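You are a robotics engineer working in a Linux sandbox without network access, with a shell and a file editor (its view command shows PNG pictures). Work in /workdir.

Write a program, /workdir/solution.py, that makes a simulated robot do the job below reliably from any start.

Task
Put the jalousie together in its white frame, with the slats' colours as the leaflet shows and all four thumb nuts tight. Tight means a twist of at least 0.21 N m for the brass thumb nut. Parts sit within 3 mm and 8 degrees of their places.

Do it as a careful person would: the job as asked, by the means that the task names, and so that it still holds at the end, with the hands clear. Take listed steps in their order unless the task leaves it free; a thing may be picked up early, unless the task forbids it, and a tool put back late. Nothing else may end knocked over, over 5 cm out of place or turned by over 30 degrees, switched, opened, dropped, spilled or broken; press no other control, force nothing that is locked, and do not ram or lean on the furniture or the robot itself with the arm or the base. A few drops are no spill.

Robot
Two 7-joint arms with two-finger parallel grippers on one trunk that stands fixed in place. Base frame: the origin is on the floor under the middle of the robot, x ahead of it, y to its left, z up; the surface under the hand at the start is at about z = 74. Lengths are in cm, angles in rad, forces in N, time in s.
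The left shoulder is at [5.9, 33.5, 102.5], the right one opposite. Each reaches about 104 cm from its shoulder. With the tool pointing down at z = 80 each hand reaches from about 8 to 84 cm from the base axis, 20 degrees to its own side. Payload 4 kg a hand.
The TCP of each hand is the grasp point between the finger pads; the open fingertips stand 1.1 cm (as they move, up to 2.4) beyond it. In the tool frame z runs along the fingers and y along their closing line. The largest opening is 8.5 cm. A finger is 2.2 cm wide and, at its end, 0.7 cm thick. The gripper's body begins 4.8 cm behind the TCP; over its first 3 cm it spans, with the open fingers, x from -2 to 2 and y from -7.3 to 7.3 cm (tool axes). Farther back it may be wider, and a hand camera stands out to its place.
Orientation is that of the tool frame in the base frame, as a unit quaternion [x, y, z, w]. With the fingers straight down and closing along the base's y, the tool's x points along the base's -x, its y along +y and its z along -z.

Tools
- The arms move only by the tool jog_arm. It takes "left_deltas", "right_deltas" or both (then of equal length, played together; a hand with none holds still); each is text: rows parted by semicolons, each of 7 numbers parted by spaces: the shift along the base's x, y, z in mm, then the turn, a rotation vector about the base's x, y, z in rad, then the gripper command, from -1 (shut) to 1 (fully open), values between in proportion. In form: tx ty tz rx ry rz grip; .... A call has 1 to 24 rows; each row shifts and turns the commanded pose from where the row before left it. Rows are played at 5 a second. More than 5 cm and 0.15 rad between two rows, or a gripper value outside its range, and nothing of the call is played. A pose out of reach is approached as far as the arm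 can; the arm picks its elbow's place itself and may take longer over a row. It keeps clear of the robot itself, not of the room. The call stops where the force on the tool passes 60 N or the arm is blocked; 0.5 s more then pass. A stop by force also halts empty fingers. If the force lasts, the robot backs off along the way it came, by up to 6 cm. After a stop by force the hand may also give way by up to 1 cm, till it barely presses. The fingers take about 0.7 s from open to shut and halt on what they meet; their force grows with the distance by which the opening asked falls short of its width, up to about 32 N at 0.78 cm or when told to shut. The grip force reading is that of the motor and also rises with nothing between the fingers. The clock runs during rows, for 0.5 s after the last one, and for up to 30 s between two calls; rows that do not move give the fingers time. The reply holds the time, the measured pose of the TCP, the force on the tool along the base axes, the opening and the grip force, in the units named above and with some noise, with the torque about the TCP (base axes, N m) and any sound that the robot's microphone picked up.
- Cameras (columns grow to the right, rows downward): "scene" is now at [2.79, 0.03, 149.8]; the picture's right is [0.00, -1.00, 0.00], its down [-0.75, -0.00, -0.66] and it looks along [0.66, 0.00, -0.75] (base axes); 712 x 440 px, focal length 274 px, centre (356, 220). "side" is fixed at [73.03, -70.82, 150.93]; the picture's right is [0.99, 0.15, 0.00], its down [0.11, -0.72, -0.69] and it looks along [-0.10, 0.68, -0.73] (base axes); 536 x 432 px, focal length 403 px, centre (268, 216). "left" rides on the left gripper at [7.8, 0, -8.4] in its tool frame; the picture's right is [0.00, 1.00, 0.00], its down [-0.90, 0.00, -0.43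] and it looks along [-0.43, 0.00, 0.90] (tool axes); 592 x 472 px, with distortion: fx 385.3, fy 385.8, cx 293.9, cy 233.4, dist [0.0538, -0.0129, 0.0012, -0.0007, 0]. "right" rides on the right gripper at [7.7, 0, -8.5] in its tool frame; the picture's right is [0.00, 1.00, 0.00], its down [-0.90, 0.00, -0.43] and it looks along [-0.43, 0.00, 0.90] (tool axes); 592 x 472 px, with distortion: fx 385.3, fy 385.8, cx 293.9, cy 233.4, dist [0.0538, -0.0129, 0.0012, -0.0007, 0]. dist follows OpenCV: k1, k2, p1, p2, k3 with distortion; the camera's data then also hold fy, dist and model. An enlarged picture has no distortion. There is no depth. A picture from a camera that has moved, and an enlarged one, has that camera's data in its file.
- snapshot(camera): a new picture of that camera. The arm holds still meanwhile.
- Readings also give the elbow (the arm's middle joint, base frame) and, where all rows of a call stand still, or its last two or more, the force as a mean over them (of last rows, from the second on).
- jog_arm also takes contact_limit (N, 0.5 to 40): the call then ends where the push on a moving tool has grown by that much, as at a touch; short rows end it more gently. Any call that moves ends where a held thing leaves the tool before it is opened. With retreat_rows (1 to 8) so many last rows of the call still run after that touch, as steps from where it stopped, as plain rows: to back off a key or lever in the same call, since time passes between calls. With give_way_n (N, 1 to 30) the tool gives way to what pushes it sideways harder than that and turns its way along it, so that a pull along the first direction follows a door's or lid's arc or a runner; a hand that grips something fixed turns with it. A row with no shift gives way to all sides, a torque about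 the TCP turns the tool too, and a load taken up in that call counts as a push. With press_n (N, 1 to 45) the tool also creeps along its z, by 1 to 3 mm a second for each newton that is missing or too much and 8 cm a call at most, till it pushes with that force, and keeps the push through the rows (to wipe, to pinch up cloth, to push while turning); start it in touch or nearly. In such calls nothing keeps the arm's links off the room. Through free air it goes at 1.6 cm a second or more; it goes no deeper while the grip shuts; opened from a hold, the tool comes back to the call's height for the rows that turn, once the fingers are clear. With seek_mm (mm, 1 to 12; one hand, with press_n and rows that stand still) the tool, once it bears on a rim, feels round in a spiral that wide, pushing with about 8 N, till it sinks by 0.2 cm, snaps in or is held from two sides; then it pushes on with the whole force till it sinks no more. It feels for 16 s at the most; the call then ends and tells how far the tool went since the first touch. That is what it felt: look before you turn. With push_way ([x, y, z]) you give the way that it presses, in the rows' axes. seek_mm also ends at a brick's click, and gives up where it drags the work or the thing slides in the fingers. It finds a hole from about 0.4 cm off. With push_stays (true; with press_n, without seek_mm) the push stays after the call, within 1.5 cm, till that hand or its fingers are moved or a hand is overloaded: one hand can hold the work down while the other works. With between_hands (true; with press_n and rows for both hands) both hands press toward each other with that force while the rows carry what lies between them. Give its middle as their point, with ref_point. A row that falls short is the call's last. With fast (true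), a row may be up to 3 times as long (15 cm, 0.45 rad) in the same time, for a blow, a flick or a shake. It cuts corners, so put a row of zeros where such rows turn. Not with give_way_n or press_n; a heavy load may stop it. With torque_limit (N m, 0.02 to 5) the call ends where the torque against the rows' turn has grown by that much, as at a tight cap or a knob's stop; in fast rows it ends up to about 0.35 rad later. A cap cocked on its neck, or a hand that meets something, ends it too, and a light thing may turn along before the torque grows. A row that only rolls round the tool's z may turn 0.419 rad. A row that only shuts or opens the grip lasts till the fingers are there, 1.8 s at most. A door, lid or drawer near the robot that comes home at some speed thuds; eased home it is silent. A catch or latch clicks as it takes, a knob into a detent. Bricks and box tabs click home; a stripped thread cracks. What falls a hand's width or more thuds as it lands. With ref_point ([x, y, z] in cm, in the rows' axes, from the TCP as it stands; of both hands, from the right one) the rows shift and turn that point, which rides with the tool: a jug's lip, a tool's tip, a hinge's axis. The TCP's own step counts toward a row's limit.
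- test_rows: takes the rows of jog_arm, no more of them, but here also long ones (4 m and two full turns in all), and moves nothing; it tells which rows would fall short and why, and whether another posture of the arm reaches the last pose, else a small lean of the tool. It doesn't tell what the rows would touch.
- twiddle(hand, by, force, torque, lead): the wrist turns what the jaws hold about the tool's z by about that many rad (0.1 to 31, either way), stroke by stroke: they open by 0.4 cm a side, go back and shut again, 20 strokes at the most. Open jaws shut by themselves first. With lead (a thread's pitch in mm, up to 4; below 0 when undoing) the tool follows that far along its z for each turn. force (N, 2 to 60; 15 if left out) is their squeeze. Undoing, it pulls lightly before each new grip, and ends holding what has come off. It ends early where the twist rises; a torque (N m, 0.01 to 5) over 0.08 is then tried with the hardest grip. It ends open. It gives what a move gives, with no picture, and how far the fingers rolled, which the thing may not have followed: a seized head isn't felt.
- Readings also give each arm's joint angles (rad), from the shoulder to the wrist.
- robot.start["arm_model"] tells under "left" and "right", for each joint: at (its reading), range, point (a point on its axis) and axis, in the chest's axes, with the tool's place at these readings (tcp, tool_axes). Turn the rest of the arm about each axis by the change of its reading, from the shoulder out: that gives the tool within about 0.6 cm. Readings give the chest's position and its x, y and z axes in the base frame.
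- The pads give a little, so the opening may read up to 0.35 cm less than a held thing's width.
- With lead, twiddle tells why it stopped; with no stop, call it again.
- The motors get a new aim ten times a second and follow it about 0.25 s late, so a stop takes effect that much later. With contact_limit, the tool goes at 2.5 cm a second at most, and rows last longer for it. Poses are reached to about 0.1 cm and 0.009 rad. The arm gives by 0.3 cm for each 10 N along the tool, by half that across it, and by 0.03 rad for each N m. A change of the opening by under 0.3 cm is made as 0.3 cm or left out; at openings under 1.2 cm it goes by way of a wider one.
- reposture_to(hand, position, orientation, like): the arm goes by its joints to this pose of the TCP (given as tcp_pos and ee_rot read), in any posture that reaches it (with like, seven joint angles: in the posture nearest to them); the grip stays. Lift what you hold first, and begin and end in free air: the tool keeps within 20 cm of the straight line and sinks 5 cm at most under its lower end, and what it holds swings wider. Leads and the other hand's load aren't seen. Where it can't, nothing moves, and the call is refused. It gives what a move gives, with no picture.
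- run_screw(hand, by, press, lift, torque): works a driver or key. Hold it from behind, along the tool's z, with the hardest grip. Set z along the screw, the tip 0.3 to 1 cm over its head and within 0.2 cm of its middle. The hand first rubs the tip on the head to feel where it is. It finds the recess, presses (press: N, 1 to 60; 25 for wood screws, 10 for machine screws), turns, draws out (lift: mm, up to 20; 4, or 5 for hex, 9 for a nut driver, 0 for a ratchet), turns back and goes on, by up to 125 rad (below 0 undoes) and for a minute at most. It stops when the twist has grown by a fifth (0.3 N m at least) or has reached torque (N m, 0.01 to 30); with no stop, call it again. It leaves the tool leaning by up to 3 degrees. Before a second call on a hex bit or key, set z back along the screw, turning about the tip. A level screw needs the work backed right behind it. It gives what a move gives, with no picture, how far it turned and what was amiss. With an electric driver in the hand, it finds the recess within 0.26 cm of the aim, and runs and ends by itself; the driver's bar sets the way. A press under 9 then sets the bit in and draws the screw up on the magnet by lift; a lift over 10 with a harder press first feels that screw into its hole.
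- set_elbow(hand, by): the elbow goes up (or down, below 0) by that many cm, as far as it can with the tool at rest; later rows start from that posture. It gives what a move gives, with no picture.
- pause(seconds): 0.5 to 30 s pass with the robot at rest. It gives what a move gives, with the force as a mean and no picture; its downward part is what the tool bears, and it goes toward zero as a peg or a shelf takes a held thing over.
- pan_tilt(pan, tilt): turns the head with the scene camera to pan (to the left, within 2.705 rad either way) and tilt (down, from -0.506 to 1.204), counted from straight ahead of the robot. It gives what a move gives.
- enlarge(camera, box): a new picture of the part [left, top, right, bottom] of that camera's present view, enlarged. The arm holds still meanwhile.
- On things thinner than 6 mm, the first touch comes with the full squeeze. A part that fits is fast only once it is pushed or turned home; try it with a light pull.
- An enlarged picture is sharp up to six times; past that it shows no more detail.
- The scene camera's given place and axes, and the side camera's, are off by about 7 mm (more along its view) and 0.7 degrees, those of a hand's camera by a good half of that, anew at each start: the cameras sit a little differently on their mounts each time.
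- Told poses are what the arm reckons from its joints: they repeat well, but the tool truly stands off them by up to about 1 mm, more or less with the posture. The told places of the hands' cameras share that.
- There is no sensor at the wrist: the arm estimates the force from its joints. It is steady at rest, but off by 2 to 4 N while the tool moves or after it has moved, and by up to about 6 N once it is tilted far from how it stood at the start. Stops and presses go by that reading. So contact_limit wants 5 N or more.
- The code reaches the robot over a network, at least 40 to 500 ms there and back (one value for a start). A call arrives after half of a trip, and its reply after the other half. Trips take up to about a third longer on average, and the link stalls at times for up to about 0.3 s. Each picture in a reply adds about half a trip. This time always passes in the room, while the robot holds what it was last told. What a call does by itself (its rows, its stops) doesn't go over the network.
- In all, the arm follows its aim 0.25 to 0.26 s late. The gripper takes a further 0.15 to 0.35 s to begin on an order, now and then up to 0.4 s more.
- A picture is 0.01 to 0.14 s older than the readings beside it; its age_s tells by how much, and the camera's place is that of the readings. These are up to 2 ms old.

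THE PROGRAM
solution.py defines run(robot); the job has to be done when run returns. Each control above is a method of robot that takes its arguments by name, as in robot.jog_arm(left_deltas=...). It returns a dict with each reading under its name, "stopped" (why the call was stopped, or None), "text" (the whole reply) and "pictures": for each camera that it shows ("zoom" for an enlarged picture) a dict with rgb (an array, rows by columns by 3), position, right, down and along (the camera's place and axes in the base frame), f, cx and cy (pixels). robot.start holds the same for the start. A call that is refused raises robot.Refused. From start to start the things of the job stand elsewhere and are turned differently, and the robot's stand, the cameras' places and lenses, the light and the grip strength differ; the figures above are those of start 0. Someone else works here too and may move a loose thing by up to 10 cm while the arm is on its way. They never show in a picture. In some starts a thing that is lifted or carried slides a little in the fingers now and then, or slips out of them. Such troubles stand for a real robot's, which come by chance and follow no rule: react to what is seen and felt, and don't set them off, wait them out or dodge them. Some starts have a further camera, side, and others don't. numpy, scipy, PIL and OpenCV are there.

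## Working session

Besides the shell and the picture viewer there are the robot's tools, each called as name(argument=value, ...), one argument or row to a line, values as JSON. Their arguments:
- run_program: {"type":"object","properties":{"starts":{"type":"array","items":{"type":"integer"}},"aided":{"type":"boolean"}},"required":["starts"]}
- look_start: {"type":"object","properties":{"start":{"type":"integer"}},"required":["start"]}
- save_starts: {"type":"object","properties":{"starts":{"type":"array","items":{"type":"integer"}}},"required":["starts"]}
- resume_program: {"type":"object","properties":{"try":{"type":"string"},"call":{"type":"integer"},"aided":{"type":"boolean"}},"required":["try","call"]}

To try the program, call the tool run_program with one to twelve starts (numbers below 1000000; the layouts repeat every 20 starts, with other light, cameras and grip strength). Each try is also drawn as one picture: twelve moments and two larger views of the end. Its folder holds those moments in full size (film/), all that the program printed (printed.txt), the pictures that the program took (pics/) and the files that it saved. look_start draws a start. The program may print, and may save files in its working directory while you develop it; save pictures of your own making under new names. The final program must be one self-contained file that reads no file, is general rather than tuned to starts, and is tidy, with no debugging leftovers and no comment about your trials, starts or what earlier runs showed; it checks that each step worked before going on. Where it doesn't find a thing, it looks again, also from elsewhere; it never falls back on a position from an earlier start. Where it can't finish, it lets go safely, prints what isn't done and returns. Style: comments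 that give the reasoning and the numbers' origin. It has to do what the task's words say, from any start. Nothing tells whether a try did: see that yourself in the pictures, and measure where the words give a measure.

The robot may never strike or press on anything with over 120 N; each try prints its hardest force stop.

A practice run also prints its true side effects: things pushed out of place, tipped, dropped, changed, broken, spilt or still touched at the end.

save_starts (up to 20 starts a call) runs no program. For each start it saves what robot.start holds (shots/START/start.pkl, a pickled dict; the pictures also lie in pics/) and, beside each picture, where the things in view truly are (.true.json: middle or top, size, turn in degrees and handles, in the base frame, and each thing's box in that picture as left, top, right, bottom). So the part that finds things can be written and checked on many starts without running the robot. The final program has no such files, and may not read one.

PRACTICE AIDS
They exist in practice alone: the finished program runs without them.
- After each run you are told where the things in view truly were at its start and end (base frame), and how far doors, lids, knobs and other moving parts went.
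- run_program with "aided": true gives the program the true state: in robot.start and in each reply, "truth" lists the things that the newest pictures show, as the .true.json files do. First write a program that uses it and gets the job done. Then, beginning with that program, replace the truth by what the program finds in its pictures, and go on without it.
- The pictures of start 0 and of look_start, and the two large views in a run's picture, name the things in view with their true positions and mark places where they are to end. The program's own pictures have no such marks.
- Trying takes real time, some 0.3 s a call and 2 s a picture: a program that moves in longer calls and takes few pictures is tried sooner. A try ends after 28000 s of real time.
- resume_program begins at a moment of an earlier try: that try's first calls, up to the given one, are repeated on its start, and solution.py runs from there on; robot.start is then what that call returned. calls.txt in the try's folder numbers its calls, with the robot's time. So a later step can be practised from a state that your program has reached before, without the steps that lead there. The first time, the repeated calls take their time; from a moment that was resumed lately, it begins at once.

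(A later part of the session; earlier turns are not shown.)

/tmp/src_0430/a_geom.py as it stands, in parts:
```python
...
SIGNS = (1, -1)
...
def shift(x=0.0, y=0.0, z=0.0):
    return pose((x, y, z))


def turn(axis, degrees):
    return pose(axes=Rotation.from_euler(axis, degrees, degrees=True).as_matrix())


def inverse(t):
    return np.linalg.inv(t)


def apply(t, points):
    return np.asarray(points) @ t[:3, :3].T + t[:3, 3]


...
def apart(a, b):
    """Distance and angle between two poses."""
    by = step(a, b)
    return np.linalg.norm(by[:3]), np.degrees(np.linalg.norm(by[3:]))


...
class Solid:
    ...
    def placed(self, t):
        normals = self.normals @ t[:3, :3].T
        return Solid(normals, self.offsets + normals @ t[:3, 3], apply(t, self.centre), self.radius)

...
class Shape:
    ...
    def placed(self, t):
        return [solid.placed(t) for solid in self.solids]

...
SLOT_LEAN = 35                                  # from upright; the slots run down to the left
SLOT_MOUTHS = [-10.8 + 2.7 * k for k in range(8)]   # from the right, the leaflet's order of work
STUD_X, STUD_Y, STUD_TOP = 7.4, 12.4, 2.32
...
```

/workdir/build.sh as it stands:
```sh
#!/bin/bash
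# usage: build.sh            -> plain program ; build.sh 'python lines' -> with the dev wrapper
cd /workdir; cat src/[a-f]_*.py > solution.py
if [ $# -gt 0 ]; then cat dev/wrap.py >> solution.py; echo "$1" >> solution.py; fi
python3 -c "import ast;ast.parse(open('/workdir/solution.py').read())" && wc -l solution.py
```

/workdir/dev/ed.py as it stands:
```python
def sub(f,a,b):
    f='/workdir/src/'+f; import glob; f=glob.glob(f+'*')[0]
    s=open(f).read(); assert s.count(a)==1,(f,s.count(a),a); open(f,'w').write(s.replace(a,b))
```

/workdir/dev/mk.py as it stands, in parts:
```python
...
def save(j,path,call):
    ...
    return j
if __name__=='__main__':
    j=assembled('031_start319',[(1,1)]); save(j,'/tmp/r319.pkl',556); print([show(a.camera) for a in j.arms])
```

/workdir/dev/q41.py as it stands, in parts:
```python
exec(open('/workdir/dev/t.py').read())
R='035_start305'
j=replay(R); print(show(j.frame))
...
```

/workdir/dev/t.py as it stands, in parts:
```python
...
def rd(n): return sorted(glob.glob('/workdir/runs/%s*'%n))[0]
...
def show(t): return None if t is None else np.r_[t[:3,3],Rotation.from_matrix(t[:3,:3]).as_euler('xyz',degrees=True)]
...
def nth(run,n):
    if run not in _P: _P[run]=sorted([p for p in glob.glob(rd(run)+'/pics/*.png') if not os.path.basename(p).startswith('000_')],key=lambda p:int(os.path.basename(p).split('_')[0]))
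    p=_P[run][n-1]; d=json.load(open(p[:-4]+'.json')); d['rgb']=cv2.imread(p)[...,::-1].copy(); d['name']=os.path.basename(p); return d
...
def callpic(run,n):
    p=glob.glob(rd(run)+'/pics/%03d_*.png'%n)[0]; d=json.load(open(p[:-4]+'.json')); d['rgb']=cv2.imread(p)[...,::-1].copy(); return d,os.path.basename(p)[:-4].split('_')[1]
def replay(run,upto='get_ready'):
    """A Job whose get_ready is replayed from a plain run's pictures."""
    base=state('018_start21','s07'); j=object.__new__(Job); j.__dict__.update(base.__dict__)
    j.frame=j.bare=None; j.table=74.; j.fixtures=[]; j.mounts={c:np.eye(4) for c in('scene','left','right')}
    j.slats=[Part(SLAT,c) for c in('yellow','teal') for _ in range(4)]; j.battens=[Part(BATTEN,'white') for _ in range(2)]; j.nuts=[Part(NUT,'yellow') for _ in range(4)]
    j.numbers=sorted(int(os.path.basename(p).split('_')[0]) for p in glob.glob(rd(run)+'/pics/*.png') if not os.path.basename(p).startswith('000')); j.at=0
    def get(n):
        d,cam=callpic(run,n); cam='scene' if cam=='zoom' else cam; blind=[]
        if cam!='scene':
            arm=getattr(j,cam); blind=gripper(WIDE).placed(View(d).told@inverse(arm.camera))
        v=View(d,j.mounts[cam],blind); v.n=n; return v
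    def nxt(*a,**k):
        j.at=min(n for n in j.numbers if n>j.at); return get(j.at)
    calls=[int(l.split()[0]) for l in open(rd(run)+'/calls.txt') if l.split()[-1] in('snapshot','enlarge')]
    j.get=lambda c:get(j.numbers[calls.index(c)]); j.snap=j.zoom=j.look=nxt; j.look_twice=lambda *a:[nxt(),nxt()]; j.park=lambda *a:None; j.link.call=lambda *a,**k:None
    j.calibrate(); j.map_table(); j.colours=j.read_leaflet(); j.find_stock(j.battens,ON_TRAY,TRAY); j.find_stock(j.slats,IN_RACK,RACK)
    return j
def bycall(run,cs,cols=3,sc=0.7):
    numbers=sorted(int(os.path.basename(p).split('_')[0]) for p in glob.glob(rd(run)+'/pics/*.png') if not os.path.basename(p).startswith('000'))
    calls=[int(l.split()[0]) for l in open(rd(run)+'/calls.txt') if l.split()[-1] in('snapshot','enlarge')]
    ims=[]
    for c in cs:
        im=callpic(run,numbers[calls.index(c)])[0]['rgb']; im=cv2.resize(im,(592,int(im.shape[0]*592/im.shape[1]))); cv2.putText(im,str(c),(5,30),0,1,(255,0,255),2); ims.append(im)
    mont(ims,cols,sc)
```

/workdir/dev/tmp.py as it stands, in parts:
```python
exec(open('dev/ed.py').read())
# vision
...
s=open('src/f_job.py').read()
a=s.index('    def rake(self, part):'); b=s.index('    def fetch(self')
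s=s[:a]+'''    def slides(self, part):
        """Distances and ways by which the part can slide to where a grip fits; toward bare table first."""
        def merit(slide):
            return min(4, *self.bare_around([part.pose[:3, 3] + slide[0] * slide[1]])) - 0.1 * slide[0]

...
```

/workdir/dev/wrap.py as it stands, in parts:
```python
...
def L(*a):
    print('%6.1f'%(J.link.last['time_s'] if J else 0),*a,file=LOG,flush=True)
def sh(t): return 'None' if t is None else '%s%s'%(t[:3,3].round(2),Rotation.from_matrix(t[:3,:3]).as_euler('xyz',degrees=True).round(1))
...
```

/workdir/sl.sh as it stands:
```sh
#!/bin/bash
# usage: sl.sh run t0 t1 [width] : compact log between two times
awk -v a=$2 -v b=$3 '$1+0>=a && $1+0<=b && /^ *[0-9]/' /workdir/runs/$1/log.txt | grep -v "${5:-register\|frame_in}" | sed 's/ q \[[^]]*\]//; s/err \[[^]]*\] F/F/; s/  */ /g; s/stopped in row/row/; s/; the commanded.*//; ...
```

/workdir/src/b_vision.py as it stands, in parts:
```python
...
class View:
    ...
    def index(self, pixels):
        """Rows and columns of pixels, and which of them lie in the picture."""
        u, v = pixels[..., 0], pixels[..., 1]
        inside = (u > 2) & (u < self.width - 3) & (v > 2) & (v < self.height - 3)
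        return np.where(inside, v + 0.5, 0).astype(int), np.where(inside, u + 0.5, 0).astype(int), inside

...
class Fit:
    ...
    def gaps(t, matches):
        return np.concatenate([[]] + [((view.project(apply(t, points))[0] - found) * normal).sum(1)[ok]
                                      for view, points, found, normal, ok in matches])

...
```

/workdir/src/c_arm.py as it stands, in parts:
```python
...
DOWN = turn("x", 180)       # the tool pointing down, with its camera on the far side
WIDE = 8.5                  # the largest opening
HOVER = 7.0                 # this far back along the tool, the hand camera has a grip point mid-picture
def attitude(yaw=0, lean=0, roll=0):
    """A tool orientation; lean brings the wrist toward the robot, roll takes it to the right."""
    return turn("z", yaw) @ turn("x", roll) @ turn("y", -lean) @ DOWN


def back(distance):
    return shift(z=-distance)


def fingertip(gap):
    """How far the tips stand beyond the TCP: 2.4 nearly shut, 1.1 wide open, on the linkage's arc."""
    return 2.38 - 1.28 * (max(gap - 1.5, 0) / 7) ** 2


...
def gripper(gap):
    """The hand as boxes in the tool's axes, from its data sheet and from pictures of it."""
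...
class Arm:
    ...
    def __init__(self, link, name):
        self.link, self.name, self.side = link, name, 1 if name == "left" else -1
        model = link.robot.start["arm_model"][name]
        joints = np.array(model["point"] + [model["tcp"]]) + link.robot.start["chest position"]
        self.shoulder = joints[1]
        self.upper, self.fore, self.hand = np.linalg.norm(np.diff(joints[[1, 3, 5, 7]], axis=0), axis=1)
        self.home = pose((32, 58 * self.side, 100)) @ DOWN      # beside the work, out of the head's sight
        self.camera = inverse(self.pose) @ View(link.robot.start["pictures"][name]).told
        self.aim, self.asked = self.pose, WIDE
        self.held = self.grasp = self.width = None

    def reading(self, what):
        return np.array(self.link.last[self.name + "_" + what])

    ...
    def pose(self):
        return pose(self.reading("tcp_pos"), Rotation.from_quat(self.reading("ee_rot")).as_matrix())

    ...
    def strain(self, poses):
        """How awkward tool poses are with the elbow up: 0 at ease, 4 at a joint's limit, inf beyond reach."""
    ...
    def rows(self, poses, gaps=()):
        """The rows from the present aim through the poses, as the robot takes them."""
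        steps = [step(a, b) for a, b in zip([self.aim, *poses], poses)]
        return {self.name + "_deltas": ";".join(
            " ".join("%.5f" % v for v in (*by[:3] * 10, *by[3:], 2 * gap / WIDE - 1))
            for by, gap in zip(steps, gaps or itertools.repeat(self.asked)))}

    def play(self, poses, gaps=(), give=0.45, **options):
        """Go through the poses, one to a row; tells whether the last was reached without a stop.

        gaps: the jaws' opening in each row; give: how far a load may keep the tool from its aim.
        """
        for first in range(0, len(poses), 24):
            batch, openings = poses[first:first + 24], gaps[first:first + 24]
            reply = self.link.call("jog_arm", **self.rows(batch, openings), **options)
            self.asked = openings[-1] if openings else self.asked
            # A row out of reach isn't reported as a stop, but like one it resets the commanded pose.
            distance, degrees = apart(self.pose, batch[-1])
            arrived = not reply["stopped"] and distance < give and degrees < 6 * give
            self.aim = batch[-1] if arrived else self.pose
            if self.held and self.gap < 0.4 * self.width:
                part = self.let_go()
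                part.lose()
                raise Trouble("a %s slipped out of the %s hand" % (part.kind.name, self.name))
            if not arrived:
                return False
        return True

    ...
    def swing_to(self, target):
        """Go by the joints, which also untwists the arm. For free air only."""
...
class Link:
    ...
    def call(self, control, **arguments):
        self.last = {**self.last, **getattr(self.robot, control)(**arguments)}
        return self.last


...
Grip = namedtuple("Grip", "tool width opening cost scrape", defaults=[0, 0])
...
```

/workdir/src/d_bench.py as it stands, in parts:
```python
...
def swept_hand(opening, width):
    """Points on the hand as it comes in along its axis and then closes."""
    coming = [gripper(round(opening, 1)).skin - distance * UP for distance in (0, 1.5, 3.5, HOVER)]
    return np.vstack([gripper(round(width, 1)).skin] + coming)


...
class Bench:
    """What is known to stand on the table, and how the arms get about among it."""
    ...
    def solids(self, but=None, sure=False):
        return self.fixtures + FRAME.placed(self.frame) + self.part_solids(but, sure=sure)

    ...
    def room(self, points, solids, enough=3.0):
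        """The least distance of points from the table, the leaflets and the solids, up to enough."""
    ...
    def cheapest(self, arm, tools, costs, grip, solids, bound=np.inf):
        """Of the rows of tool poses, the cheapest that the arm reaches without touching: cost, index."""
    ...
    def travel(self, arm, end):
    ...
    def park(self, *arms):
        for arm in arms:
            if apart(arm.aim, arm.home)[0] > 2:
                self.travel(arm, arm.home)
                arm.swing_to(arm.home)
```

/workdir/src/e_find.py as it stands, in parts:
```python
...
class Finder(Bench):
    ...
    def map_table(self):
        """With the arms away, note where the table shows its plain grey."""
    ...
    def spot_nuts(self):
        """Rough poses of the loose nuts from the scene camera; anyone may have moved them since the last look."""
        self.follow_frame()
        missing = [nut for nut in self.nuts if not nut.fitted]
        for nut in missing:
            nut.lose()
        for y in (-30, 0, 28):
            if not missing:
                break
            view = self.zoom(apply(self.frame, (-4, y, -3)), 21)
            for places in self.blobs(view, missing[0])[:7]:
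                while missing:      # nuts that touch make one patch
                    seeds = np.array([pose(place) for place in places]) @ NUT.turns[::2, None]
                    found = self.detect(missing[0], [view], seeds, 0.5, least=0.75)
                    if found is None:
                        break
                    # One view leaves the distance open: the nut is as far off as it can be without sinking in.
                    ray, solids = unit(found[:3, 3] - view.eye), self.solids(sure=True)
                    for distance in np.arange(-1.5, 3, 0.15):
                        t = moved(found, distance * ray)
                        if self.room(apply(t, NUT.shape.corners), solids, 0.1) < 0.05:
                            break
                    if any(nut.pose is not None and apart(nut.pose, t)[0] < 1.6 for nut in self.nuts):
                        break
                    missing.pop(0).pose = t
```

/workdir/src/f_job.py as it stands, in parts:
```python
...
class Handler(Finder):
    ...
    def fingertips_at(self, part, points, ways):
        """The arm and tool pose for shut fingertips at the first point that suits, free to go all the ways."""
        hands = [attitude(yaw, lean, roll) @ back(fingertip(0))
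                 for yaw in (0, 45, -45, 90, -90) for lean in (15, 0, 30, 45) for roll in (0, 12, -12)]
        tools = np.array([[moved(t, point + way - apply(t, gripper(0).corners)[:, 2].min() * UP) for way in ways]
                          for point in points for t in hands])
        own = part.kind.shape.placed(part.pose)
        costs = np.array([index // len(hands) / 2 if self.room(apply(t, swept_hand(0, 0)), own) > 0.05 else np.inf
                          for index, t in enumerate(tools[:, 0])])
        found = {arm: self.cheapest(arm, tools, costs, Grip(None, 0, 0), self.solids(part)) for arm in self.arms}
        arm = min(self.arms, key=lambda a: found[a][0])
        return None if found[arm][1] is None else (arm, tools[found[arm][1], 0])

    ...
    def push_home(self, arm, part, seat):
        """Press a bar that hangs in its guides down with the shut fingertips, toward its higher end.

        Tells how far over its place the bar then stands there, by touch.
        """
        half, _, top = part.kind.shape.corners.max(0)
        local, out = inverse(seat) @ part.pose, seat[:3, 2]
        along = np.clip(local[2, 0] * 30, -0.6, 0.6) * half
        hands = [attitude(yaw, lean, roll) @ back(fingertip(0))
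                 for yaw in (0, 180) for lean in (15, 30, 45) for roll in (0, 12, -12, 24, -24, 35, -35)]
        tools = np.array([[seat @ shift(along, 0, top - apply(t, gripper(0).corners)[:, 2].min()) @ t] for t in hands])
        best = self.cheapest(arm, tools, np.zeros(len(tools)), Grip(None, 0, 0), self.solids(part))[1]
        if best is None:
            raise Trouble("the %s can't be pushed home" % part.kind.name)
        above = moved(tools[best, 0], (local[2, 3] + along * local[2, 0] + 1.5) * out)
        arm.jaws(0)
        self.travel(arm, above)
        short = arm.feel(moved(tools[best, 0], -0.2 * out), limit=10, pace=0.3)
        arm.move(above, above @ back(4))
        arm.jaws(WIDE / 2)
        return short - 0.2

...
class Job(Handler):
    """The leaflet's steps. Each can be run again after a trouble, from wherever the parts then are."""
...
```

View /workdir/view/a.png

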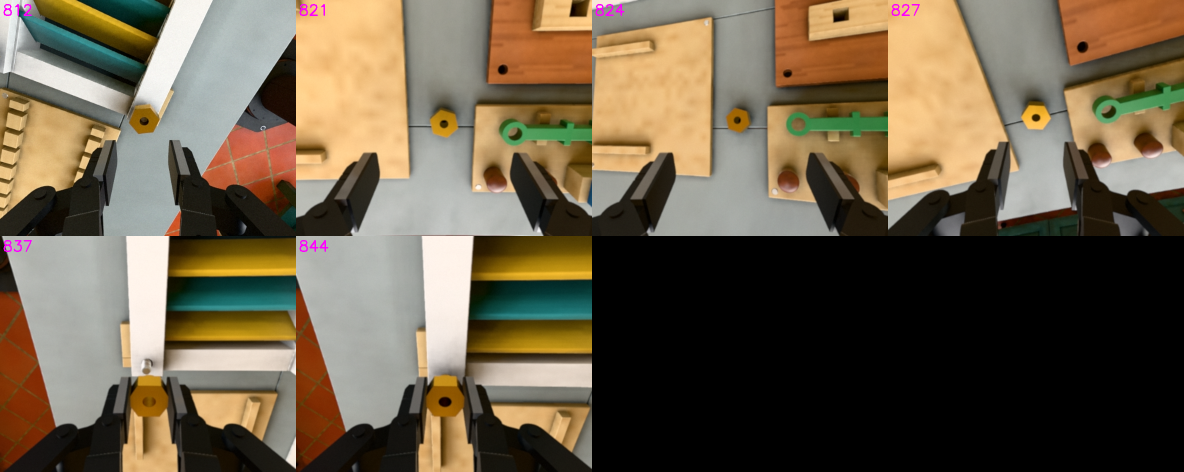

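```bash
cd /workdir; export OMP_NUM_THREADS=1 OPENBLAS_NUM_THREADS=1; awk '$1>=890{printf "%s:%s:%s ", $1,int($2),substr($4,1,2)}' runs/035_start303/calls.txt | sed 's/:jo / /g'; python - <<'EOF'
exec(open('/workdir/dev/t.py').read())
R='035_start303'
calls=[int(l.split()[0]) for l in open(rd(R)+'/calls.txt') if l.split()[-1] in('snapshot',) and 890<int(l.split()[0])]
numbers=sorted(int(os.path.basename(p).split('_')[0]) for p in glob.glob(rd(R)+'/pics/*.png') if not os.path.basename(p).startswith('000'))
allc=[int(l.split()[0]) for l in open(rd(R)+'/calls.txt') if l.split()[-1] in('snapshot','enlarge')]
cs=[c for c in calls if callpic(R,numbers[allc.index(c)])[1]!='scene']
print()
for c in cs: d,cam=callpic(R,numbers[allc.index(c)]); print(c,cam,d['position'],d['along'],d['right'])
bycall(R,cs[:20],4,0.5)
EOF
```

```text
890:2027 891:2034 892:2036 893:2042 894:2043 895:2045 896:2046 897:2049 898:2056 899:2058 900:2064 901:2066 902:2069 903:2071 904:2072 905:2079 906:2081 907:2083 908:2084 909:2085 910:2086 911:2087 912:2089 913:2090 914:2091 915:2092 916:2093 917:2094 918:2095 919:2096 920:2098 921:2100 922:2101 923:2103 924:2104:te 925:2107 926:2109:re 927:2109:en 928:2109:sn 929:2110:en 930:2110:en 931:2113:te 932:2116 933:2116:sn 934:2117:te 935:2119 936:2119:sn 937:2122:te 938:2125 939:2125:sn 940:2127 941:2128 942:2129 943:2130 944:2132 945:2134 946:2137 947:2138 948:2139 949:2140 950:2141 951:2142 952:2143 953:2149 954:2150 955:2151 956:2152 957:2154 958:2155 959:2156 960:2159 961:2159:sn 962:2160:te 963:2163 964:2165:re 965:2165:en 
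933 right [62.45, -17.53, 99.8] [-0.0947, -0.0003, -0.9955] [0.004, -1.0, -0.0]
936 right [65.75, -28.12, 95.78] [-0.2643, 0.555, -0.7888] [0.0009, -0.8178, -0.5756]
939 right [65.49, -11.14, 97.82] [-0.2064, -0.3744, -0.904] [0.8736, -0.4865, 0.0021]
961 right [66.5, -11.87, 96.79] [-0.2711, -0.333, -0.9031] [0.778, -0.6283, -0.0018]
```

```bash
cd /workdir; cat > /tmp/hook.py <<'EOF'
RESUME='/tmp/r333.pkl'; ONLY=[]
def HOOK(J,steps):
    nut=J.nuts[0]; nut.pose=shift(48.1,-41.9,J.table+.9)@turn('z',115); nut.sure=True; arm=J.left
    for lean,yaw in ((30,-35),(40,-35),(30,-95),(40,-95)):
        t=shift(48.1,-41.9,J.table+1.25)@attitude(yaw,lean)@back(1.6+HOVER); L(lean,yaw,sh(t),arm.strain(t),arm.strain(t@back(-HOVER)))
        if arm.strain(t@back(-HOVER))>5.5: continue
        try: J.travel(arm,t); L('ok',sh(arm.pose),arm.reading('joint angles'))
        except Trouble as e:
            L(e,repr(J.link.last['text'])); 
            r=J.link.call('jog_arm',left_deltas='0 0 0 0 0 0 1;0 0 0 0 0 0 1'); L(sh(arm.pose),arm.reading('joint angles')); arm.aim=arm.pose
        try: J.park(arm)
        except Trouble as e: L('park',e,repr(J.link.last['text'])); arm.swing_to(arm.home)
EOF
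./build.sh "$(cat /tmp/hook.py)"
```

```text
2139 solution.py
```

resume_program(
  try="035_start333",
  call=525,
  aided=true,
)

```text
start 333: the program ran to its end; ended at 997 s after 21 calls; force stops 0; side effects: none; picture: runs/038_start333/film.png
truly, at the start (base frame, cm): jalousie slat middle [65.5, 32.6, 76.8], turned -90.0 degrees; jalousie slat middle [65.5, 21.8, 76.8], turned -90.0 degrees; jalousie slat middle [65.5, 29.9, 76.8], turned -90.0 degrees; jalousie slat middle [65.5, 19.1, 76.8], turned -90.0 degrees; jalousie slat middle [65.5, 27.2, 76.8], turned -90.0 degrees; jalousie slat middle [65.5, 16.4, 76.8], turned -90.0 degrees; jalousie slat middle [65.5, 24.5, 76.8], turned -90.0 degrees; jalousie slat middle [65.5, 13.7, 76.8], turned -90.0 degrees; cover batten middle [62.2, -27.0, 76.3], turned 0.0 degrees; cover batten middle [62.2, -32.8, 76.3], turned 0.0 degrees; brass thumb nut middle [70.0, -47.7, 74.9], turned 164.0 degrees; brass thumb nut middle [48.1, -41.9, 74.9], turned 115.0 degrees; brass thumb nut middle [50.5, -20.1, 74.9], turned 45.0 degrees; brass thumb nut middle [74.2, -41.4, 74.9], turned -29.0 degrees; jalousie frame middle [64.0, -5.5, 77.3], turned -90.0 degrees; sorbet maker leaflet middle [87.1, -26.7, 87.3], turned 90.0 degrees
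truly, at the end (base frame, cm): jalousie slat middle [64.0, 4.0, 76.3], turned 90.0 degrees; jalousie slat middle [64.2, 1.3, 76.3], turned 90.0 degrees; jalousie slat middle [64.1, -1.4, 76.3], turned 90.0 degrees; jalousie slat middle [64.1, -4.1, 76.3], turned 90.0 degrees; jalousie slat middle [64.1, -6.8, 76.3], turned 90.0 degrees; jalousie slat middle [64.2, -9.5, 76.3], turned -90.0 degrees; jalousie slat middle [64.1, -12.2, 76.3], turned 90.0 degrees; jalousie slat middle [64.1, -14.9, 76.3], turned -90.0 degrees; cover batten middle [71.5, -5.3, 78.8], turned 90.0 degrees; cover batten middle [56.8, -5.4, 78.8], turned 90.0 degrees; brass thumb nut middle [70.0, -47.7, 74.9], turned 164.0 degrees; brass thumb nut middle [48.1, -41.9, 74.9], turned 115.0 degrees; brass thumb nut middle [47.1, -14.0, 74.9], turned 41.0 degrees; brass thumb nut middle [74.2, -41.4, 74.9], turned -29.0 degrees; trigger stick middle [53.0, -67.3, 80.7], turned -90.0 degrees; lever rest middle [53.0, -62.2, 78.3], turned -90.0 degrees
done t 997.3 pics 0
```

```bash
cd /workdir; cat runs/038_start333/log.txt | cut -c1-1100 | tail -50
```

```text
 947.8 30 -35 [ 44.58 -39.43  82.64][180. -30. -35.] 1.8188607281788127 4.128157036056791
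 955.5 ok [ 44.66 -39.51  82.54][-180.   -30.1  -35.1] [ 1.1   1.19 -0.29  0.7   0.69  0.9  -0.87]
 964.2 40 -35 [ 43.57 -38.73  81.78][180. -40. -35.] 0.6073766730323036 1.3701764901970717
 972.3 ok [ 43.64 -38.79  81.9 ][180.  -40.  -35.1] [ 1.22  1.09 -0.03  1.03  0.82  0.57 -1.21]
 981.7 30 -95 [ 48.47 -37.62  82.64][180. -30. -95.] 3.3428711039508747 inf
 981.7 40 -95 [ 48.58 -36.39  81.78][-180.  -40.  -95.] 0.8985369406975628 2.580212184382436
 989.0 ok [ 48.55 -36.38  81.82][179.9 -40.  -94.8] [ 0.63  1.23 -0.62  0.87  0.05  0.64  0.89]
 997.3 END call 540
```

```bash
cd /workdir; cat > /tmp/hook.py <<'EOF'
RESUME='/tmp/r333.pkl'; ONLY=[11]
def attempt(s,n,a):
    try: a()
    except Trouble as e: L(e, s.link.last['text'])
    return True
Job.attempt=attempt
def HOOK(J,steps): J.map_table()
Job.next_part=lambda s,parts,place:min(parts,key=lambda p:np.linalg.norm(p.pose[:2,3]-(48,-42)))
_t=Bench.travel
def travel(s,arm,end): L('travel',arm.name,sh(end),arm.strain(end)); _t(s,arm,end); L('at',sh(arm.pose),arm.reading('joint angles'))
Bench.travel=travel
Job.lift=lambda s,*a:1/0
EOF
./build.sh "$(cat /tmp/hook.py)"
```

```text
2139 solution.py
```

resume_program(
  try="035_start333",
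  call=525,
  aided=true,
)

```text
start 333: the program ran to its end; ended at 1004 s after 21 calls; force stops 0; side effects: none; picture: runs/039_start333/film.png
truly, at the start (base frame, cm): jalousie slat middle [65.5, 32.6, 76.8], turned -90.0 degrees; jalousie slat middle [65.5, 21.8, 76.8], turned -90.0 degrees; jalousie slat middle [65.5, 29.9, 76.8], turned -90.0 degrees; jalousie slat middle [65.5, 19.1, 76.8], turned -90.0 degrees; jalousie slat middle [65.5, 27.2, 76.8], turned -90.0 degrees; jalousie slat middle [65.5, 16.4, 76.8], turned -90.0 degrees; jalousie slat middle [65.5, 24.5, 76.8], turned -90.0 degrees; jalousie slat middle [65.5, 13.7, 76.8], turned -90.0 degrees; cover batten middle [62.2, -27.0, 76.3], turned 0.0 degrees; cover batten middle [62.2, -32.8, 76.3], turned 0.0 degrees; brass thumb nut middle [70.0, -47.7, 74.9], turned 164.0 degrees; brass thumb nut middle [48.1, -41.9, 74.9], turned 115.0 degrees; brass thumb nut middle [50.5, -20.1, 74.9], turned 45.0 degrees; brass thumb nut middle [74.2, -41.4, 74.9], turned -29.0 degrees; jalousie frame middle [64.0, -5.5, 77.3], turned -90.0 degrees; sorbet maker leaflet middle [87.1, -26.7, 87.3], turned 90.0 degrees
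truly, at the end (base frame, cm): jalousie slat middle [64.0, 4.0, 76.3], turned 90.0 degrees; jalousie slat middle [64.2, 1.3, 76.3], turned 90.0 degrees; jalousie slat middle [64.1, -1.4, 76.3], turned 90.0 degrees; jalousie slat middle [64.1, -4.1, 76.3], turned 90.0 degrees; jalousie slat middle [64.1, -6.8, 76.3], turned 90.0 degrees; jalousie slat middle [64.2, -9.5, 76.3], turned -90.0 degrees; jalousie slat middle [64.1, -12.2, 76.3], turned 90.0 degrees; jalousie slat middle [64.1, -14.9, 76.3], turned -90.0 degrees; cover batten middle [71.5, -5.3, 78.8], turned 90.0 degrees; cover batten middle [56.8, -5.4, 78.8], turned 90.0 degrees; brass thumb nut middle [70.0, -47.7, 74.9], turned 164.0 degrees; brass thumb nut middle [48.1, -41.9, 74.9], turned 115.0 degrees; brass thumb nut middle [47.1, -14.0, 74.9], turned 41.0 degrees; brass thumb nut middle [74.2, -41.4, 74.9], turned -29.0 degrees; trigger stick middle [53.0, -67.3, 80.7], turned -90.0 degrees; lever rest middle [53.0, -62.2, 78.3], turned -90.0 degrees
done t 1003.4 pics 7
```

```bash
cd /workdir; grep -v "detect nut None" runs/039_start333/log.txt | cut -c1-600 | tail -50
```

```text
 947.8   frame [63.92 -5.29 78.22][ 0.  -0.   0.1] (0, [1], [0.97, 1.0])
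 947.8 STEP 11 the far left nut call 527
 947.8   frame [63.92 -5.29 78.22][ 0.  -0.   0.1] (1, [3], [0.96, 0.99])
 947.8   blobs nut 4 [[48.0, -42.0, 75.0], [66.0, -56.0, 75.0], [70.0, -48.0, 75.0], [74.0, -41.0, 75.0], [47.0, -15.0, 75.0], [73.0, -59.0, 75.0]]
 947.8   detect nut [ 47.94 -41.58  74.84][ -0.    0.  144.6] (2, [4], [0.96, 1.0]) 1.9s TRUE [48.1, -41.9, 74.9] yaw 115.0 tilt 0 err [-0.16  0.32 -0.06]
 947.8   detect nut [ 47.37 -41.04  76.64][  0.    0.  -34.6] (3, [4], [0.87, 1.0]) 1.9s TRUE [48.1, -41.9, 74.9] yaw 115.0 tilt 0 err [-0.73  0.86  1.74]
 947.8   detect nut [ 70.02 -47.53  74.84][  0.    0.  133.8] (5, [4], [0.93, 0.99]) 1.8s TRUE [70.0, -47.7, 74.9] yaw 164.0 tilt 0 err [ 0.02  0.17 -0.06]
 947.8   detect nut [ 74.21 -41.24  74.84][-0.   0.   1.1] (8, [4], [0.94, 1.0]) 1.7s TRUE [74.2, -41.4, 74.9] yaw -29.0 tilt 0 err [ 0.01  0.16 -0.06]
 947.8   blobs nut 5 [[62.0, 1.0, 79.0], [62.0, -4.0, 78.0], [47.0, -14.0, 75.0]]
 947.8   detect nut [ 47.1  -13.94  74.84][  -0.     0.  -168.9] (15, [5], [0.97, 1.0]) 1.8s TRUE [47.1, -14.0, 74.9] yaw 41.0 tilt 0 err [-0.    0.06 -0.06]
 947.8 travel right [ 48.49 -41.51  83.56][180.   0.   0.] 0.0
 975.5 at [ 48.48 -41.5   83.51][-179.9    0.    -0.1] [-0.27  0.57 -0.1   1.85  0.08  0.72  0.13]
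 975.5 travel right [ 45.76 -44.84  85.73][-162.   -19.1   -6.1] 0.638813858258712
 979.0 at [ 45.76 -44.82  85.69][-162.   -18.9   -6.2] [-0.99  0.53 -0.52  2.1  -0.41  0.45  0.85]
 979.0   detect nut [ 48.09 -41.74  74.84][ -0.    0.  -34.3] (16, [6, 7], [0.95, 0.97]) 3.0s TRUE [48.1, -41.9, 74.9] yaw 115.0 tilt 0 err [-0.01  0.16 -0.06]
 979.0   plan nut [ 48.1 -41.7  74.8] 0.1s left cost 5.7 w 2.5 grip [-0.8  -0.46  1.95][ -0. -30.  30.] skew 0 goal [71.29  7.12 80.84][-0.  -0.  15.1]
 979.0 travel right [ 32. -58. 100.][180.   0.   0.] 0.006181258089921604
 985.6 at [ 32.01 -57.92  99.99][179.8  -0.   -0.1] [-0.98  0.19 -0.26  1.81  0.05  1.15  0.7 ]
 987.3 travel left [ 46.17 -37.75  82.86][180.  -30.  -64.3] 0.36644970185955833
 993.3   NOT ARRIVED left [ 46.16 -37.94  83.35][179.9 -30.2 -64.2] [ 46.17 -37.75  82.86][180.  -30.  -64.3] [ 0.92  1.11 -0.34  0.89  0.38  0.67 -0.11] 'time_s: 993.3\nleft_tcp_pos: [46.16, -37.94, 83.35]\nleft_ee_rot: [0.818, -0.513, 0.22, 0.139]\nleft_ft_force: [0.3, 0.5, 0.8]\nleft_torque: [0.11, 0.06, -0.23]\nleft_finger_gap: 3.67\nleft_gripper_force: 0.1\nleft_joint angles: [0.918, 1.107, -0.335, 0.885, 0.379, 0.667, -0.11]\nleft_elbow: [29.3, 3.59, 12'
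 993.3 TROUBLE the left arm stopped short (None)
 993.3 the left arm stopped short (None) time_s: 993.3
left_tcp_pos: [46.16, -37.94, 83.35]
left_ee_rot: [0.818, -0.513, 0.22, 0.139]
left_ft_force: [0.3, 0.5, 0.8]
left_torque: [0.11, 0.06, -0.23]
left_finger_gap: 3.67
left_gripper_force: 0.1
left_joint angles: [0.918, 1.107, -0.335, 0.885, 0.379, 0.667, -0.11]
left_elbow: [29.3, 3.59, 121.5]
right_tcp_pos: [32.0, -57.96, 99.95]
right_ee_rot: [1.0, -0.001, 0.0, 0.002]
right_ft_force: [0.7, -1.4, -1.6]
right_torque: [0.37, 0.12, -0.14]
right_finger_gap: 8.47
right_gripper_force: 0.1
right_joint angles: [-0.81, 0.178, -0.051, 1.819, 0.012, 1.143, 0.752]
right_elbow: [10.69, -38.69, 143.9]
left joints allow a turn about the tool's z of: [3.491, -3.491]
chest position: [0.0, -0.0, 102.45]
chest axes: [[1.0, 0.0, 0.0001], [0.0, 1.0, 0.0], [-0.0001, 0.0, 1.0]]
head pan, tilt: [-0.002, 0.901]
 993.3 END call 537
 995.1   NOT ARRIVED left [ 45.21 -35.98  86.35][179.8 -29.8 -64.1] [ 45.29 -36.13  86.81][179.9 -30.2 -64.2] [ 0.9   1.02 -0.34  0.98  0.37  0.67 -0.12] 'time_s: 995.1\nleft_tcp_pos: [45.21, -35.98, 86.35]\nleft_ee_rot: [0.819, -0.513, 0.217, 0.138]\nleft_ft_force: [-0.1, 1.8, -0.5]\nleft_torque: [-0.09, -0.03, -0.29]\nleft_finger_gap: 3.67\nleft_gripper_force: 0.1\nleft_joint angles: [0.899, 1.018, -0.339, 0.981, 0.372, 0.668, -0.12]\nleft_elbow: [28.61, 5.'
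 995.1 travel left [ 32.  58. 100.][180.   0.   0.] 0.006369320783332268
1002.3 at [32.01 58.01 99.94][-179.8    0.    -0.5] [-0.73  0.18  0.04  1.82 -0.01  1.14  0.78]
```

```bash
cd /workdir; export OMP_NUM_THREADS=1 OPENBLAS_NUM_THREADS=1; cat > /tmp/e.py <<'EOF'
exec(open('dev/ed.py').read())
sub('c_','''        for first in range(0, len(poses), 24):
            batch, openings = poses[first:first + 24], gaps[first:first + 24]
            reply = self.link.call("jog_arm", **self.rows(batch, openings), **options)
            self.asked = openings[-1] if openings else self.asked
            # A row out of reach isn't reported as a stop, but like one it resets the commanded pose.
            distance, degrees = apart(self.pose, batch[-1])
            arrived = not reply["stopped"] and distance < give and degrees < 6 * give
            self.aim = batch[-1] if arrived else self.pose
''','''        def there():
            distance, degrees = apart(self.pose, self.aim)
            return distance < give and degrees < 6 * give

        for first in range(0, len(poses), 24):
            batch, openings = poses[first:first + 24], gaps[first:first + 24]
            stopped = self.link.call("jog_arm", **self.rows(batch, openings), **options)["stopped"]
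            self.aim, self.asked = batch[-1], openings[-1] if openings else self.asked
            if not (stopped or there()):        # a stretched arm may just be late
                self.link.call("jog_arm", **self.rows([self.aim] * 5))
            # A row out of reach isn't reported as a stop, but like one it resets the commanded pose.
            arrived = not stopped and there()
            if not arrived:
                self.aim = self.pose
''')
sub('f_','''        tools = np.array([[seat @ shift(along, 0, top - apply(t, gripper(0).corners)[:, 2].min()) @ t] for t in hands])
        best = self.cheapest(arm, tools, np.zeros(len(tools)), Grip(None, 0, 0), self.solids(part))[1]
''','''        asides = (0, 0.3, -0.3, 0.55, -0.55)    # next to the frame's wall only a part of the tips gets onto a slat
        tools = np.array([[seat @ shift(along, aside, top - apply(t, gripper(0).corners)[:, 2].min()) @ t]
                          for aside in asides for t in hands])
        costs = 5 * np.repeat(np.abs(asides), len(hands))
        best = self.cheapest(arm, tools, costs, Grip(None, 0, 0), self.solids(part))[1]
''')
sub('e_','''                    missing.pop(0).pose = t
''','''                    # One that hasn't moved stays the same nut, with its count of failed grips.
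                    missing.sort(key=lambda nut: nut.last_place is None or np.linalg.norm(nut.last_place - t[:3, 3]) > 2)
                    missing.pop(0).pose = t
''')
EOF
python /tmp/e.py; awk 'length>120' src/*.py; cat > dev/q42.py <<'EOF'
exec(open('/workdir/dev/mk.py').read().split("if __name__")[0])
R='035_start305'
j=replay(R)
for a in j.arms: a.aim=a.home; a.asked=WIDE; a.held=None
part=min([s for s in j.slats if s.colour=='yellow'],key=lambda p:p.pose[1,3])
seat=j.frame@shift(y=SLOT_MOUTHS[0])@turn('x',SLOT_LEAN)@shift(z=-2.39); part.pose=seat@shift(z=.5)@turn('y',-2); part.sure=False
save(j,'/tmp/r305.pkl',108)
oc=j.cheapest
class Stop(Exception): pass
def ch(arm,tools,*a):
    r=oc(arm,tools,*a); print('  ',round(r[0],1),None if r[1] is None else (show(inverse(seat)@tools[r[1],0]@back(-fingertip(0))@DOWN), j.room(apply(tools[r[1],0],swept_hand(0,0)),j.solids(part)))); raise Stop
j.cheapest=ch
others=[s for s in j.slats if s is not part]
for k in range(8):
    seat=j.frame@shift(y=SLOT_MOUTHS[k])@turn('x',SLOT_LEAN)@shift(z=-2.39); print(k)
    for m,s in zip([m for m in range(8) if m!=k],others): s.pose=j.frame@shift(y=SLOT_MOUTHS[m])@turn('x',SLOT_LEAN)@shift(z=-2.39)
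    for a in (0,-2,2):
        part.pose=seat@shift(z=.5)@turn('y',a)
        try: j.push_home(j.right,part,seat)
        except Stop: pass
    if k==1: break
EOF
python dev/q42.py
```

```text
                    missing.sort(key=lambda nut: nut.last_place is None or np.linalg.norm(nut.last_place - t[:3, 3]) > 2)
0
   3.1 (array([  0.  ,   0.3 ,   2.45, -24.75, -13.68,   6.22]), np.float64(0.25810163753487814))
   2.9 (array([  3.96,   0.3 ,   2.45, -24.75, -13.68,   6.22]), np.float64(0.25810163753487814))
   3.2 (array([ -3.96,   0.3 ,   2.55, -35.94, -12.24,   8.74]), np.float64(0.2018918495372901))
1
   0.1 (array([  0.  ,  -0.  ,   2.55, -35.94, -12.24,   8.74]), np.float64(1.23438733469321))
   0.0 (array([  3.96,   0.  ,   2.45, -24.75, -13.68,   6.22]), np.float64(0.9310092091230189))
   0.1 (array([ -3.96,   0.  ,   2.55, -35.94, -12.24,   8.74]), np.float64(0.6204263550000135))
```

```bash
cd /workdir; export OMP_NUM_THREADS=1 OPENBLAS_NUM_THREADS=1; cat > /tmp/e.py <<'EOF'
exec(open('dev/ed.py').read())
sub('f_','''        half, _, top = part.kind.shape.corners.max(0)
''','''        half, wide, top = part.kind.shape.corners.max(0)
''')
sub('f_','''        hands = [attitude(yaw, lean, roll) @ back(fingertip(0))
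                 for yaw in (0, 180) for lean in (15, 30, 45) for roll in (0, 12, -12, 24, -24, 35, -35)]
        asides = (0, 0.3, -0.3, 0.55, -0.55)    # next to the frame's wall only a part of the tips gets onto a slat
        tools = np.array([[seat @ shift(along, aside, top - apply(t, gripper(0).corners)[:, 2].min()) @ t]
                          for aside in asides for t in hands])
        costs = 5 * np.repeat(np.abs(asides), len(hands))
        best = self.cheapest(arm, tools, costs, Grip(None, 0, 0), self.solids(part))[1]
''','''        # Next to the frame's wall only one side of the tips gets onto a slat.
        asides, rolls = (0, 0.3, -0.3, 0.6, -0.6), (0, 12, -12, 24, -24, 35, -35)
        tips = np.array([(x, y, fingertip(0)) for x in (-0.7, 0.7) for y in np.linspace(-0.7, 0.7, 15)])
        tools, costs = [], []
        for aside, yaw, lean, roll in itertools.product(asides, (0, 180), (15, 30, 45), rolls):
            hand = shift(along, aside) @ attitude(yaw, lean, roll) @ back(fingertip(0))
            lowest = min(z for _, y, z in apply(hand, tips) if abs(y) < wide)
            tools.append([seat @ shift(z=top - lowest) @ hand])
            costs.append(4 * abs(aside) + abs(roll) / 30)
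        tools = np.array(tools)
        best = self.cheapest(arm, tools, np.array(costs), Grip(None, 0, 0), self.solids(part))[1]
''')
sub('e_','''                    missing.sort(key=lambda nut: nut.last_place is None or np.linalg.norm(nut.last_place - t[:3, 3]) > 2)
''','''                    missing.sort(key=lambda n: n.last_place is None or np.linalg.norm(n.last_place - t[:3, 3]) > 2)
''')
EOF
python /tmp/e.py; awk 'length>120' src/*.py; sed -i 's/if k==1: break/pass/' dev/q42.py; cat >> dev/q42.py <<'EOF'
for m,s in enumerate(j.slats): s.pose=j.frame@shift(y=SLOT_MOUTHS[m])@turn('x',SLOT_LEAN)@shift(z=-2.39)
for fx in (54,64,74):
  M=shift(fx-j.frame[0,3],-15*(fx==74)); j.frame=M@j.frame; j.fixtures=[f.placed(M) for f in j.fixtures]
  for s in j.slats+j.battens: s.pose=M@s.pose
  for k in (0,7):
    part=j.slats[k]; seat=part.pose; print('slat',fx,k)
    for a in (0,-2,2):
        part.pose=seat@shift(z=.5)@turn('y',a)
        try: j.push_home(j.right,part,seat)
        except Stop: pass
    part.pose=seat
  for side in SIGNS:
    part=j.battens[0]; keep=part.pose; seat=j.frame@shift(side*STUD_X,0,.5)@turn('z',90); print('batten',fx,side)
    for a in (0,-2,2):
        part.pose=seat@shift(z=.5)@turn('y',a)
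        try: j.push_home(j.right,part,seat)
        except Stop: pass
    part.pose=keep
EOF
python dev/q42.py | sed 's/np.float64//; s/array//' | cut -c1-90
```

```text
0
   3.4 (([  0.  ,   0.3 ,   2.17, -24.75, -13.68,   6.22]), (0.3188879249628238))
   3.1 (([  3.96,   0.3 ,   2.17, -24.75, -13.68,   6.22]), (0.3188879249628238))
   3.7 (([ -3.96,   0.3 ,   2.21, -35.94, -12.24,   8.74]), (0.30141780924929673))
1
   1.0 (([  0.  ,   0.  ,   2.33, -24.75, -13.68,   6.22]), (1.198538866532111))
   0.8 (([  3.96,  -0.  ,   2.33, -24.75, -13.68,   6.22]), (0.9310092091230331))
   1.3 (([ -3.96,  -0.  ,   2.38, -35.94, -12.24,   8.74]), (0.6204263549999993))
2
   0.9 (([  0.  ,   0.  ,   2.33, -24.75, -13.68,   6.22]), (1.198538866532104))
   0.8 (([  3.96,  -0.  ,   2.33, -24.75, -13.68,   6.22]), (0.9310092091230331))
   1.3 (([ -3.96,  -0.  ,   2.33, -24.75, -13.68,   6.22]), (0.6204263550000064))
3
   0.8 (([  0.  ,   0.  ,   2.33, -24.75, -13.68,   6.22]), (1.1985388665320968))
   0.8 (([  3.96,  -0.  ,   2.24, -12.41, -14.66,   3.19]), (0.8847657662381394))
   1.1 (([ -3.96,   0.  ,   2.33, -24.75, -13.68,   6.22]), (0.6204263550000135))
4
   0.8 (([  0.  ,   0.  ,   2.33, -24.75, -13.68,   6.22]), (1.1985388665320968))
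   0.7 (([  3.96,   0.  ,   2.24, -12.41, -14.66,   3.19]), (0.8847657662381394))
   1.0 (([ -3.96,   0.  ,   2.33, -24.75, -13.68,   6.22]), (0.6204263550000064))
5
   0.9 (([  0.  ,   0.  ,   2.33, -24.75, -13.68,   6.22]), (1.1985388665320968))
   0.6 (([  3.96,  -0.  ,   2.24, -12.41, -14.66,   3.19]), (0.8847657662381465))
   0.9 (([ -3.96,   0.  ,   2.33, -24.75, -13.68,   6.22]), (0.6204263550000064))
6
   0.9 (([ -0.  ,   0.  ,   2.33, -24.75, -13.68,   6.22]), (1.1985388665320968))
   0.5 (([  3.96,  -0.  ,   2.24, -12.41, -14.66,   3.19]), (0.8847657662381394))
   0.9 (([ -3.96,   0.  ,   2.33, -24.75, -13.68,   6.22]), (0.6204263550000135))
7
   0.8 (([  0.  ,  -0.  ,   2.24, -12.41, -14.66,   3.19]), (0.8847657662381465))
   0.4 (([  3.96,  -0.  ,   2.24, -12.41, -14.66,   3.19]), (0.8847657662381394))
   0.9 (([ -3.96,  -0.  ,   2.33, -24.75, -13.68,   6.22]), (0.6204263550000064))
slat 54 0
   3.9 (([ -0.  ,   0.6 ,   1.98, -35.94, -12.24,   8.74]), (0.6787593938708598))
   3.7 (([  3.96,   0.3 ,   2.21, -35.94, -12.24,   8.74]), (0.30141780924929584))
   4.2 (([ -3.96,   0.6 ,   1.98, -35.94, -12.24,   8.74]), (0.6204263550000135))
slat 54 7
   1.1 (([  0.  ,   0.  ,   2.33, -24.75, -13.68,   6.22]), (1.1985388665320968))
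   1.0 (([  3.96,   0.  ,   2.33, -24.75, -13.68,   6.22]), (0.9310092091230331))
   1.4 (([ -3.96,  -0.  ,   2.33, -24.75, -13.68,   6.22]), (0.6204263550000064))
batten 54 1
   0.7 (([ -0.  ,  -0.  ,   0.82, -12.41, -14.66,   3.19]), (1.0))
   0.5 (([  8.22,  -0.  ,   0.82, -12.41, -14.66,   3.19]), (1.0))
   1.0 (([ -8.22,  -0.  ,   0.82, -12.41, -14.66,   3.19]), (1.0))
batten 54 -1
   0.3 (([  0.  ,  -0.  ,   0.68,  -0.  , -15.  ,  -0.  ]), (1.0))
   0.1 (([  8.22,  -0.  ,   0.68,  -0.  , -15.  ,  -0.  ]), (1.0))
   0.5 (([ -8.22,   0.  ,   0.68,  -0.  , -15.  ,  -0.  ]), (1.0))
slat 64 0
   3.4 (([  0.  ,   0.3 ,   2.17, -24.75, -13.68,   6.22]), (0.3188879249628238))
   3.1 (([  3.96,   0.3 ,   2.17, -24.75, -13.68,   6.22]), (0.3188879249628238))
   3.7 (([ -3.96,   0.3 ,   2.21, -35.94, -12.24,   8.74]), (0.30141780924929673))
slat 64 7
   0.8 (([  0.  ,  -0.  ,   2.24, -12.41, -14.66,   3.19]), (0.8847657662381465))
   0.4 (([  3.96,  -0.  ,   2.24, -12.41, -14.66,   3.19]), (0.8847657662381394))
   0.9 (([ -3.96,   0.  ,   2.33, -24.75, -13.68,   6.22]), (0.6204263550000064))
batten 64 1
   1.0 (([ -0.  ,   0.  ,   0.82, -12.41, -14.66,   3.19]), (0.9999999999999858))
   0.9 (([  8.22,   0.  ,   0.95, -24.75, -13.68,   6.22]), (0.9999999999999858))
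   0.9 (([ -8.22,   0.  ,   0.82, -12.41, -14.66,   3.19]), (1.0))
batten 64 -1
   0.3 (([ -0.  ,   0.  ,   0.68,  -0.  , -15.  ,  -0.  ]), (1.0))
   0.2 (([  8.22,   0.  ,   0.68,  -0.  , -15.  ,  -0.  ]), (1.0))
   0.5 (([ -8.22,   0.  ,   0.68,  -0.  , -15.  ,  -0.  ]), (0.9999999999999858))
slat 74 0
   2.7 (([ -0.  ,   0.3 ,   2.18, -12.41, -14.66,   3.19]), (0.3266839622112059))
   2.7 (([  3.96,   0.3 ,   2.18, -12.41, -14.66,   3.19]), (0.32668396221119167))
   2.7 (([ -3.96,   0.3 ,   2.18, -12.41, -14.66,   3.19]), (0.32668396221119167))
slat 74 7
   0.4 (([  0.  ,  -0.  ,   2.24, -12.41, -14.66,   3.19]), (0.8847657662381465))
   0.4 (([  3.96,  -0.  ,   2.18,  -0.  , -15.  ,   0.  ]), (0.5117105195802836))
   0.5 (([ -3.96,  -0.  ,   2.24, -12.41, -14.66,   3.19]), (0.6204263550000206))
batten 74 1
   1.6 (([  0.  ,   0.  ,   0.95, -24.75, -13.68,   6.22]), (0.9999999999999858))
   1.7 (([  8.22,   0.  ,   0.95, -24.75, -13.68,   6.22]), (0.9999999999999858))
   1.9 (([ -8.22,   0.  ,   0.95, -24.75, -13.68,   6.22]), (1.0))
batten 74 -1
   0.7 (([ -0.  ,  -0.  ,   0.68,  -0.  , -15.  ,  -0.  ]), (1.0))
   0.6 (([  8.22,  -0.  ,   0.68,  -0.  , -15.  ,  -0.  ]), (1.0))
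   0.9 (([ -8.22,  -0.  ,   0.68,  -0.  , -15.  ,  -0.  ]), (0.9999999999999858))
```

```bash
cd /workdir; ./build.sh "RESUME='/tmp/r305.pkl'; ONLY=[1]"
```

```text
2143 solution.py
```

resume_program(
  try="035_start305",
  call=108,
  aided=true,
)

```text
start 305: the program ran to its end; ended at 237 s after 22 calls; force stops 0; side effects: none; picture: runs/040_start305/film.png
truly, at the start (base frame, cm): jalousie slat middle [65.5, 42.6, 76.8], turned -90.0 degrees; jalousie slat middle [65.5, 31.8, 76.8], turned -90.0 degrees; jalousie slat middle [65.5, 39.9, 76.8], turned -90.0 degrees; jalousie slat middle [65.5, 29.1, 76.8], turned -90.0 degrees; jalousie slat middle [65.5, 37.2, 76.8], turned -90.0 degrees; jalousie slat middle [65.5, 26.4, 76.8], turned -90.0 degrees; jalousie slat middle [65.5, 34.5, 76.8], turned -90.0 degrees; jalousie slat middle [65.5, 23.7, 76.8], turned -90.0 degrees; cover batten middle [62.2, -17.0, 76.3], turned 0.0 degrees; cover batten middle [62.2, -22.8, 76.3], turned 0.0 degrees; brass thumb nut middle [48.8, -7.2, 74.9], turned -31.0 degrees; brass thumb nut middle [46.7, -35.8, 74.9], turned 78.0 degrees; brass thumb nut middle [52.7, -35.2, 74.9], turned 134.0 degrees; brass thumb nut middle [66.2, -30.6, 75.7], turned -99.0 degrees; jalousie frame middle [64.0, 4.5, 77.3], turned -90.0 degrees
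truly, at the end (base frame, cm): jalousie slat middle [65.5, 42.6, 76.8], turned -90.0 degrees; jalousie slat middle [65.5, 31.8, 76.8], turned -90.0 degrees; jalousie slat middle [65.5, 39.9, 76.8], turned -90.0 degrees; jalousie slat middle [65.5, 29.1, 76.8], turned -90.0 degrees; jalousie slat middle [65.5, 37.2, 76.8], turned -90.0 degrees; jalousie slat middle [65.5, 26.4, 76.8], turned -90.0 degrees; jalousie slat middle [65.5, 34.5, 76.8], turned -90.0 degrees; jalousie slat middle [64.1, -5.0, 76.3], turned 90.0 degrees; cover batten middle [62.2, -17.0, 76.3], turned 0.0 degrees; cover batten middle [62.2, -22.8, 76.3], turned 0.0 degrees; brass thumb nut middle [48.8, -7.2, 74.9], turned -31.0 degrees; brass thumb nut middle [46.7, -35.8, 74.9], turned 78.0 degrees; brass thumb nut middle [52.7, -35.2, 74.9], turned 134.0 degrees; brass thumb nut middle [66.2, -30.6, 75.7], turned -99.0 degrees; trigger stick middle [53.0, -57.3, 80.7], turned -90.0 degrees; lever rest middle [53.0, -52.2, 78.3], turned -90.0 degrees
done t 236.6 pics 7
```

```bash
cd /workdir; ./sl.sh 040_start305 0 9999 200; ./build.sh "$(cat /tmp/hook.py)"
```

```text
 198.5 STEP 1 slat 1 call 108
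 206.2 detect slat [63.91 -5.31 76.65][34.1 -2.9 -1.8] (15, [1, 2], [1.0, 1.0]) 5.7s TRUE [64.1, -5.3, 76.7] yaw 90.0 tilt 35 err [-0.19 -0.01 -0.05]
 215.0 best_of slat [63.9 -5.36 76.81][34.9 -1.6 -1.2] (18, [4, 5], [0.67, 1.0]) 0.4s TRUE [64.1, -5.3, 76.7] yaw 90.0 tilt 35 err [-0.2 -0.06 0.11]
 215.0 seat off 0.68
 224.7 feel right short 0.20 F [-1.2 -3.8 4. ] 
 228.3 pushed home, felt 0.00
 228.3 best_of slat [63.91 -5.1 76.46][34.8 -0. -0. ] (21, [6, 7], [0.75, 1.0]) 0.4s TRUE [64.1, -5.0, 76.3] yaw 90.0 tilt 35 err [-0.19 -0.1 0.16]
 228.3 seat off 0.16
 228.3 END call 123
2154 solution.py
```

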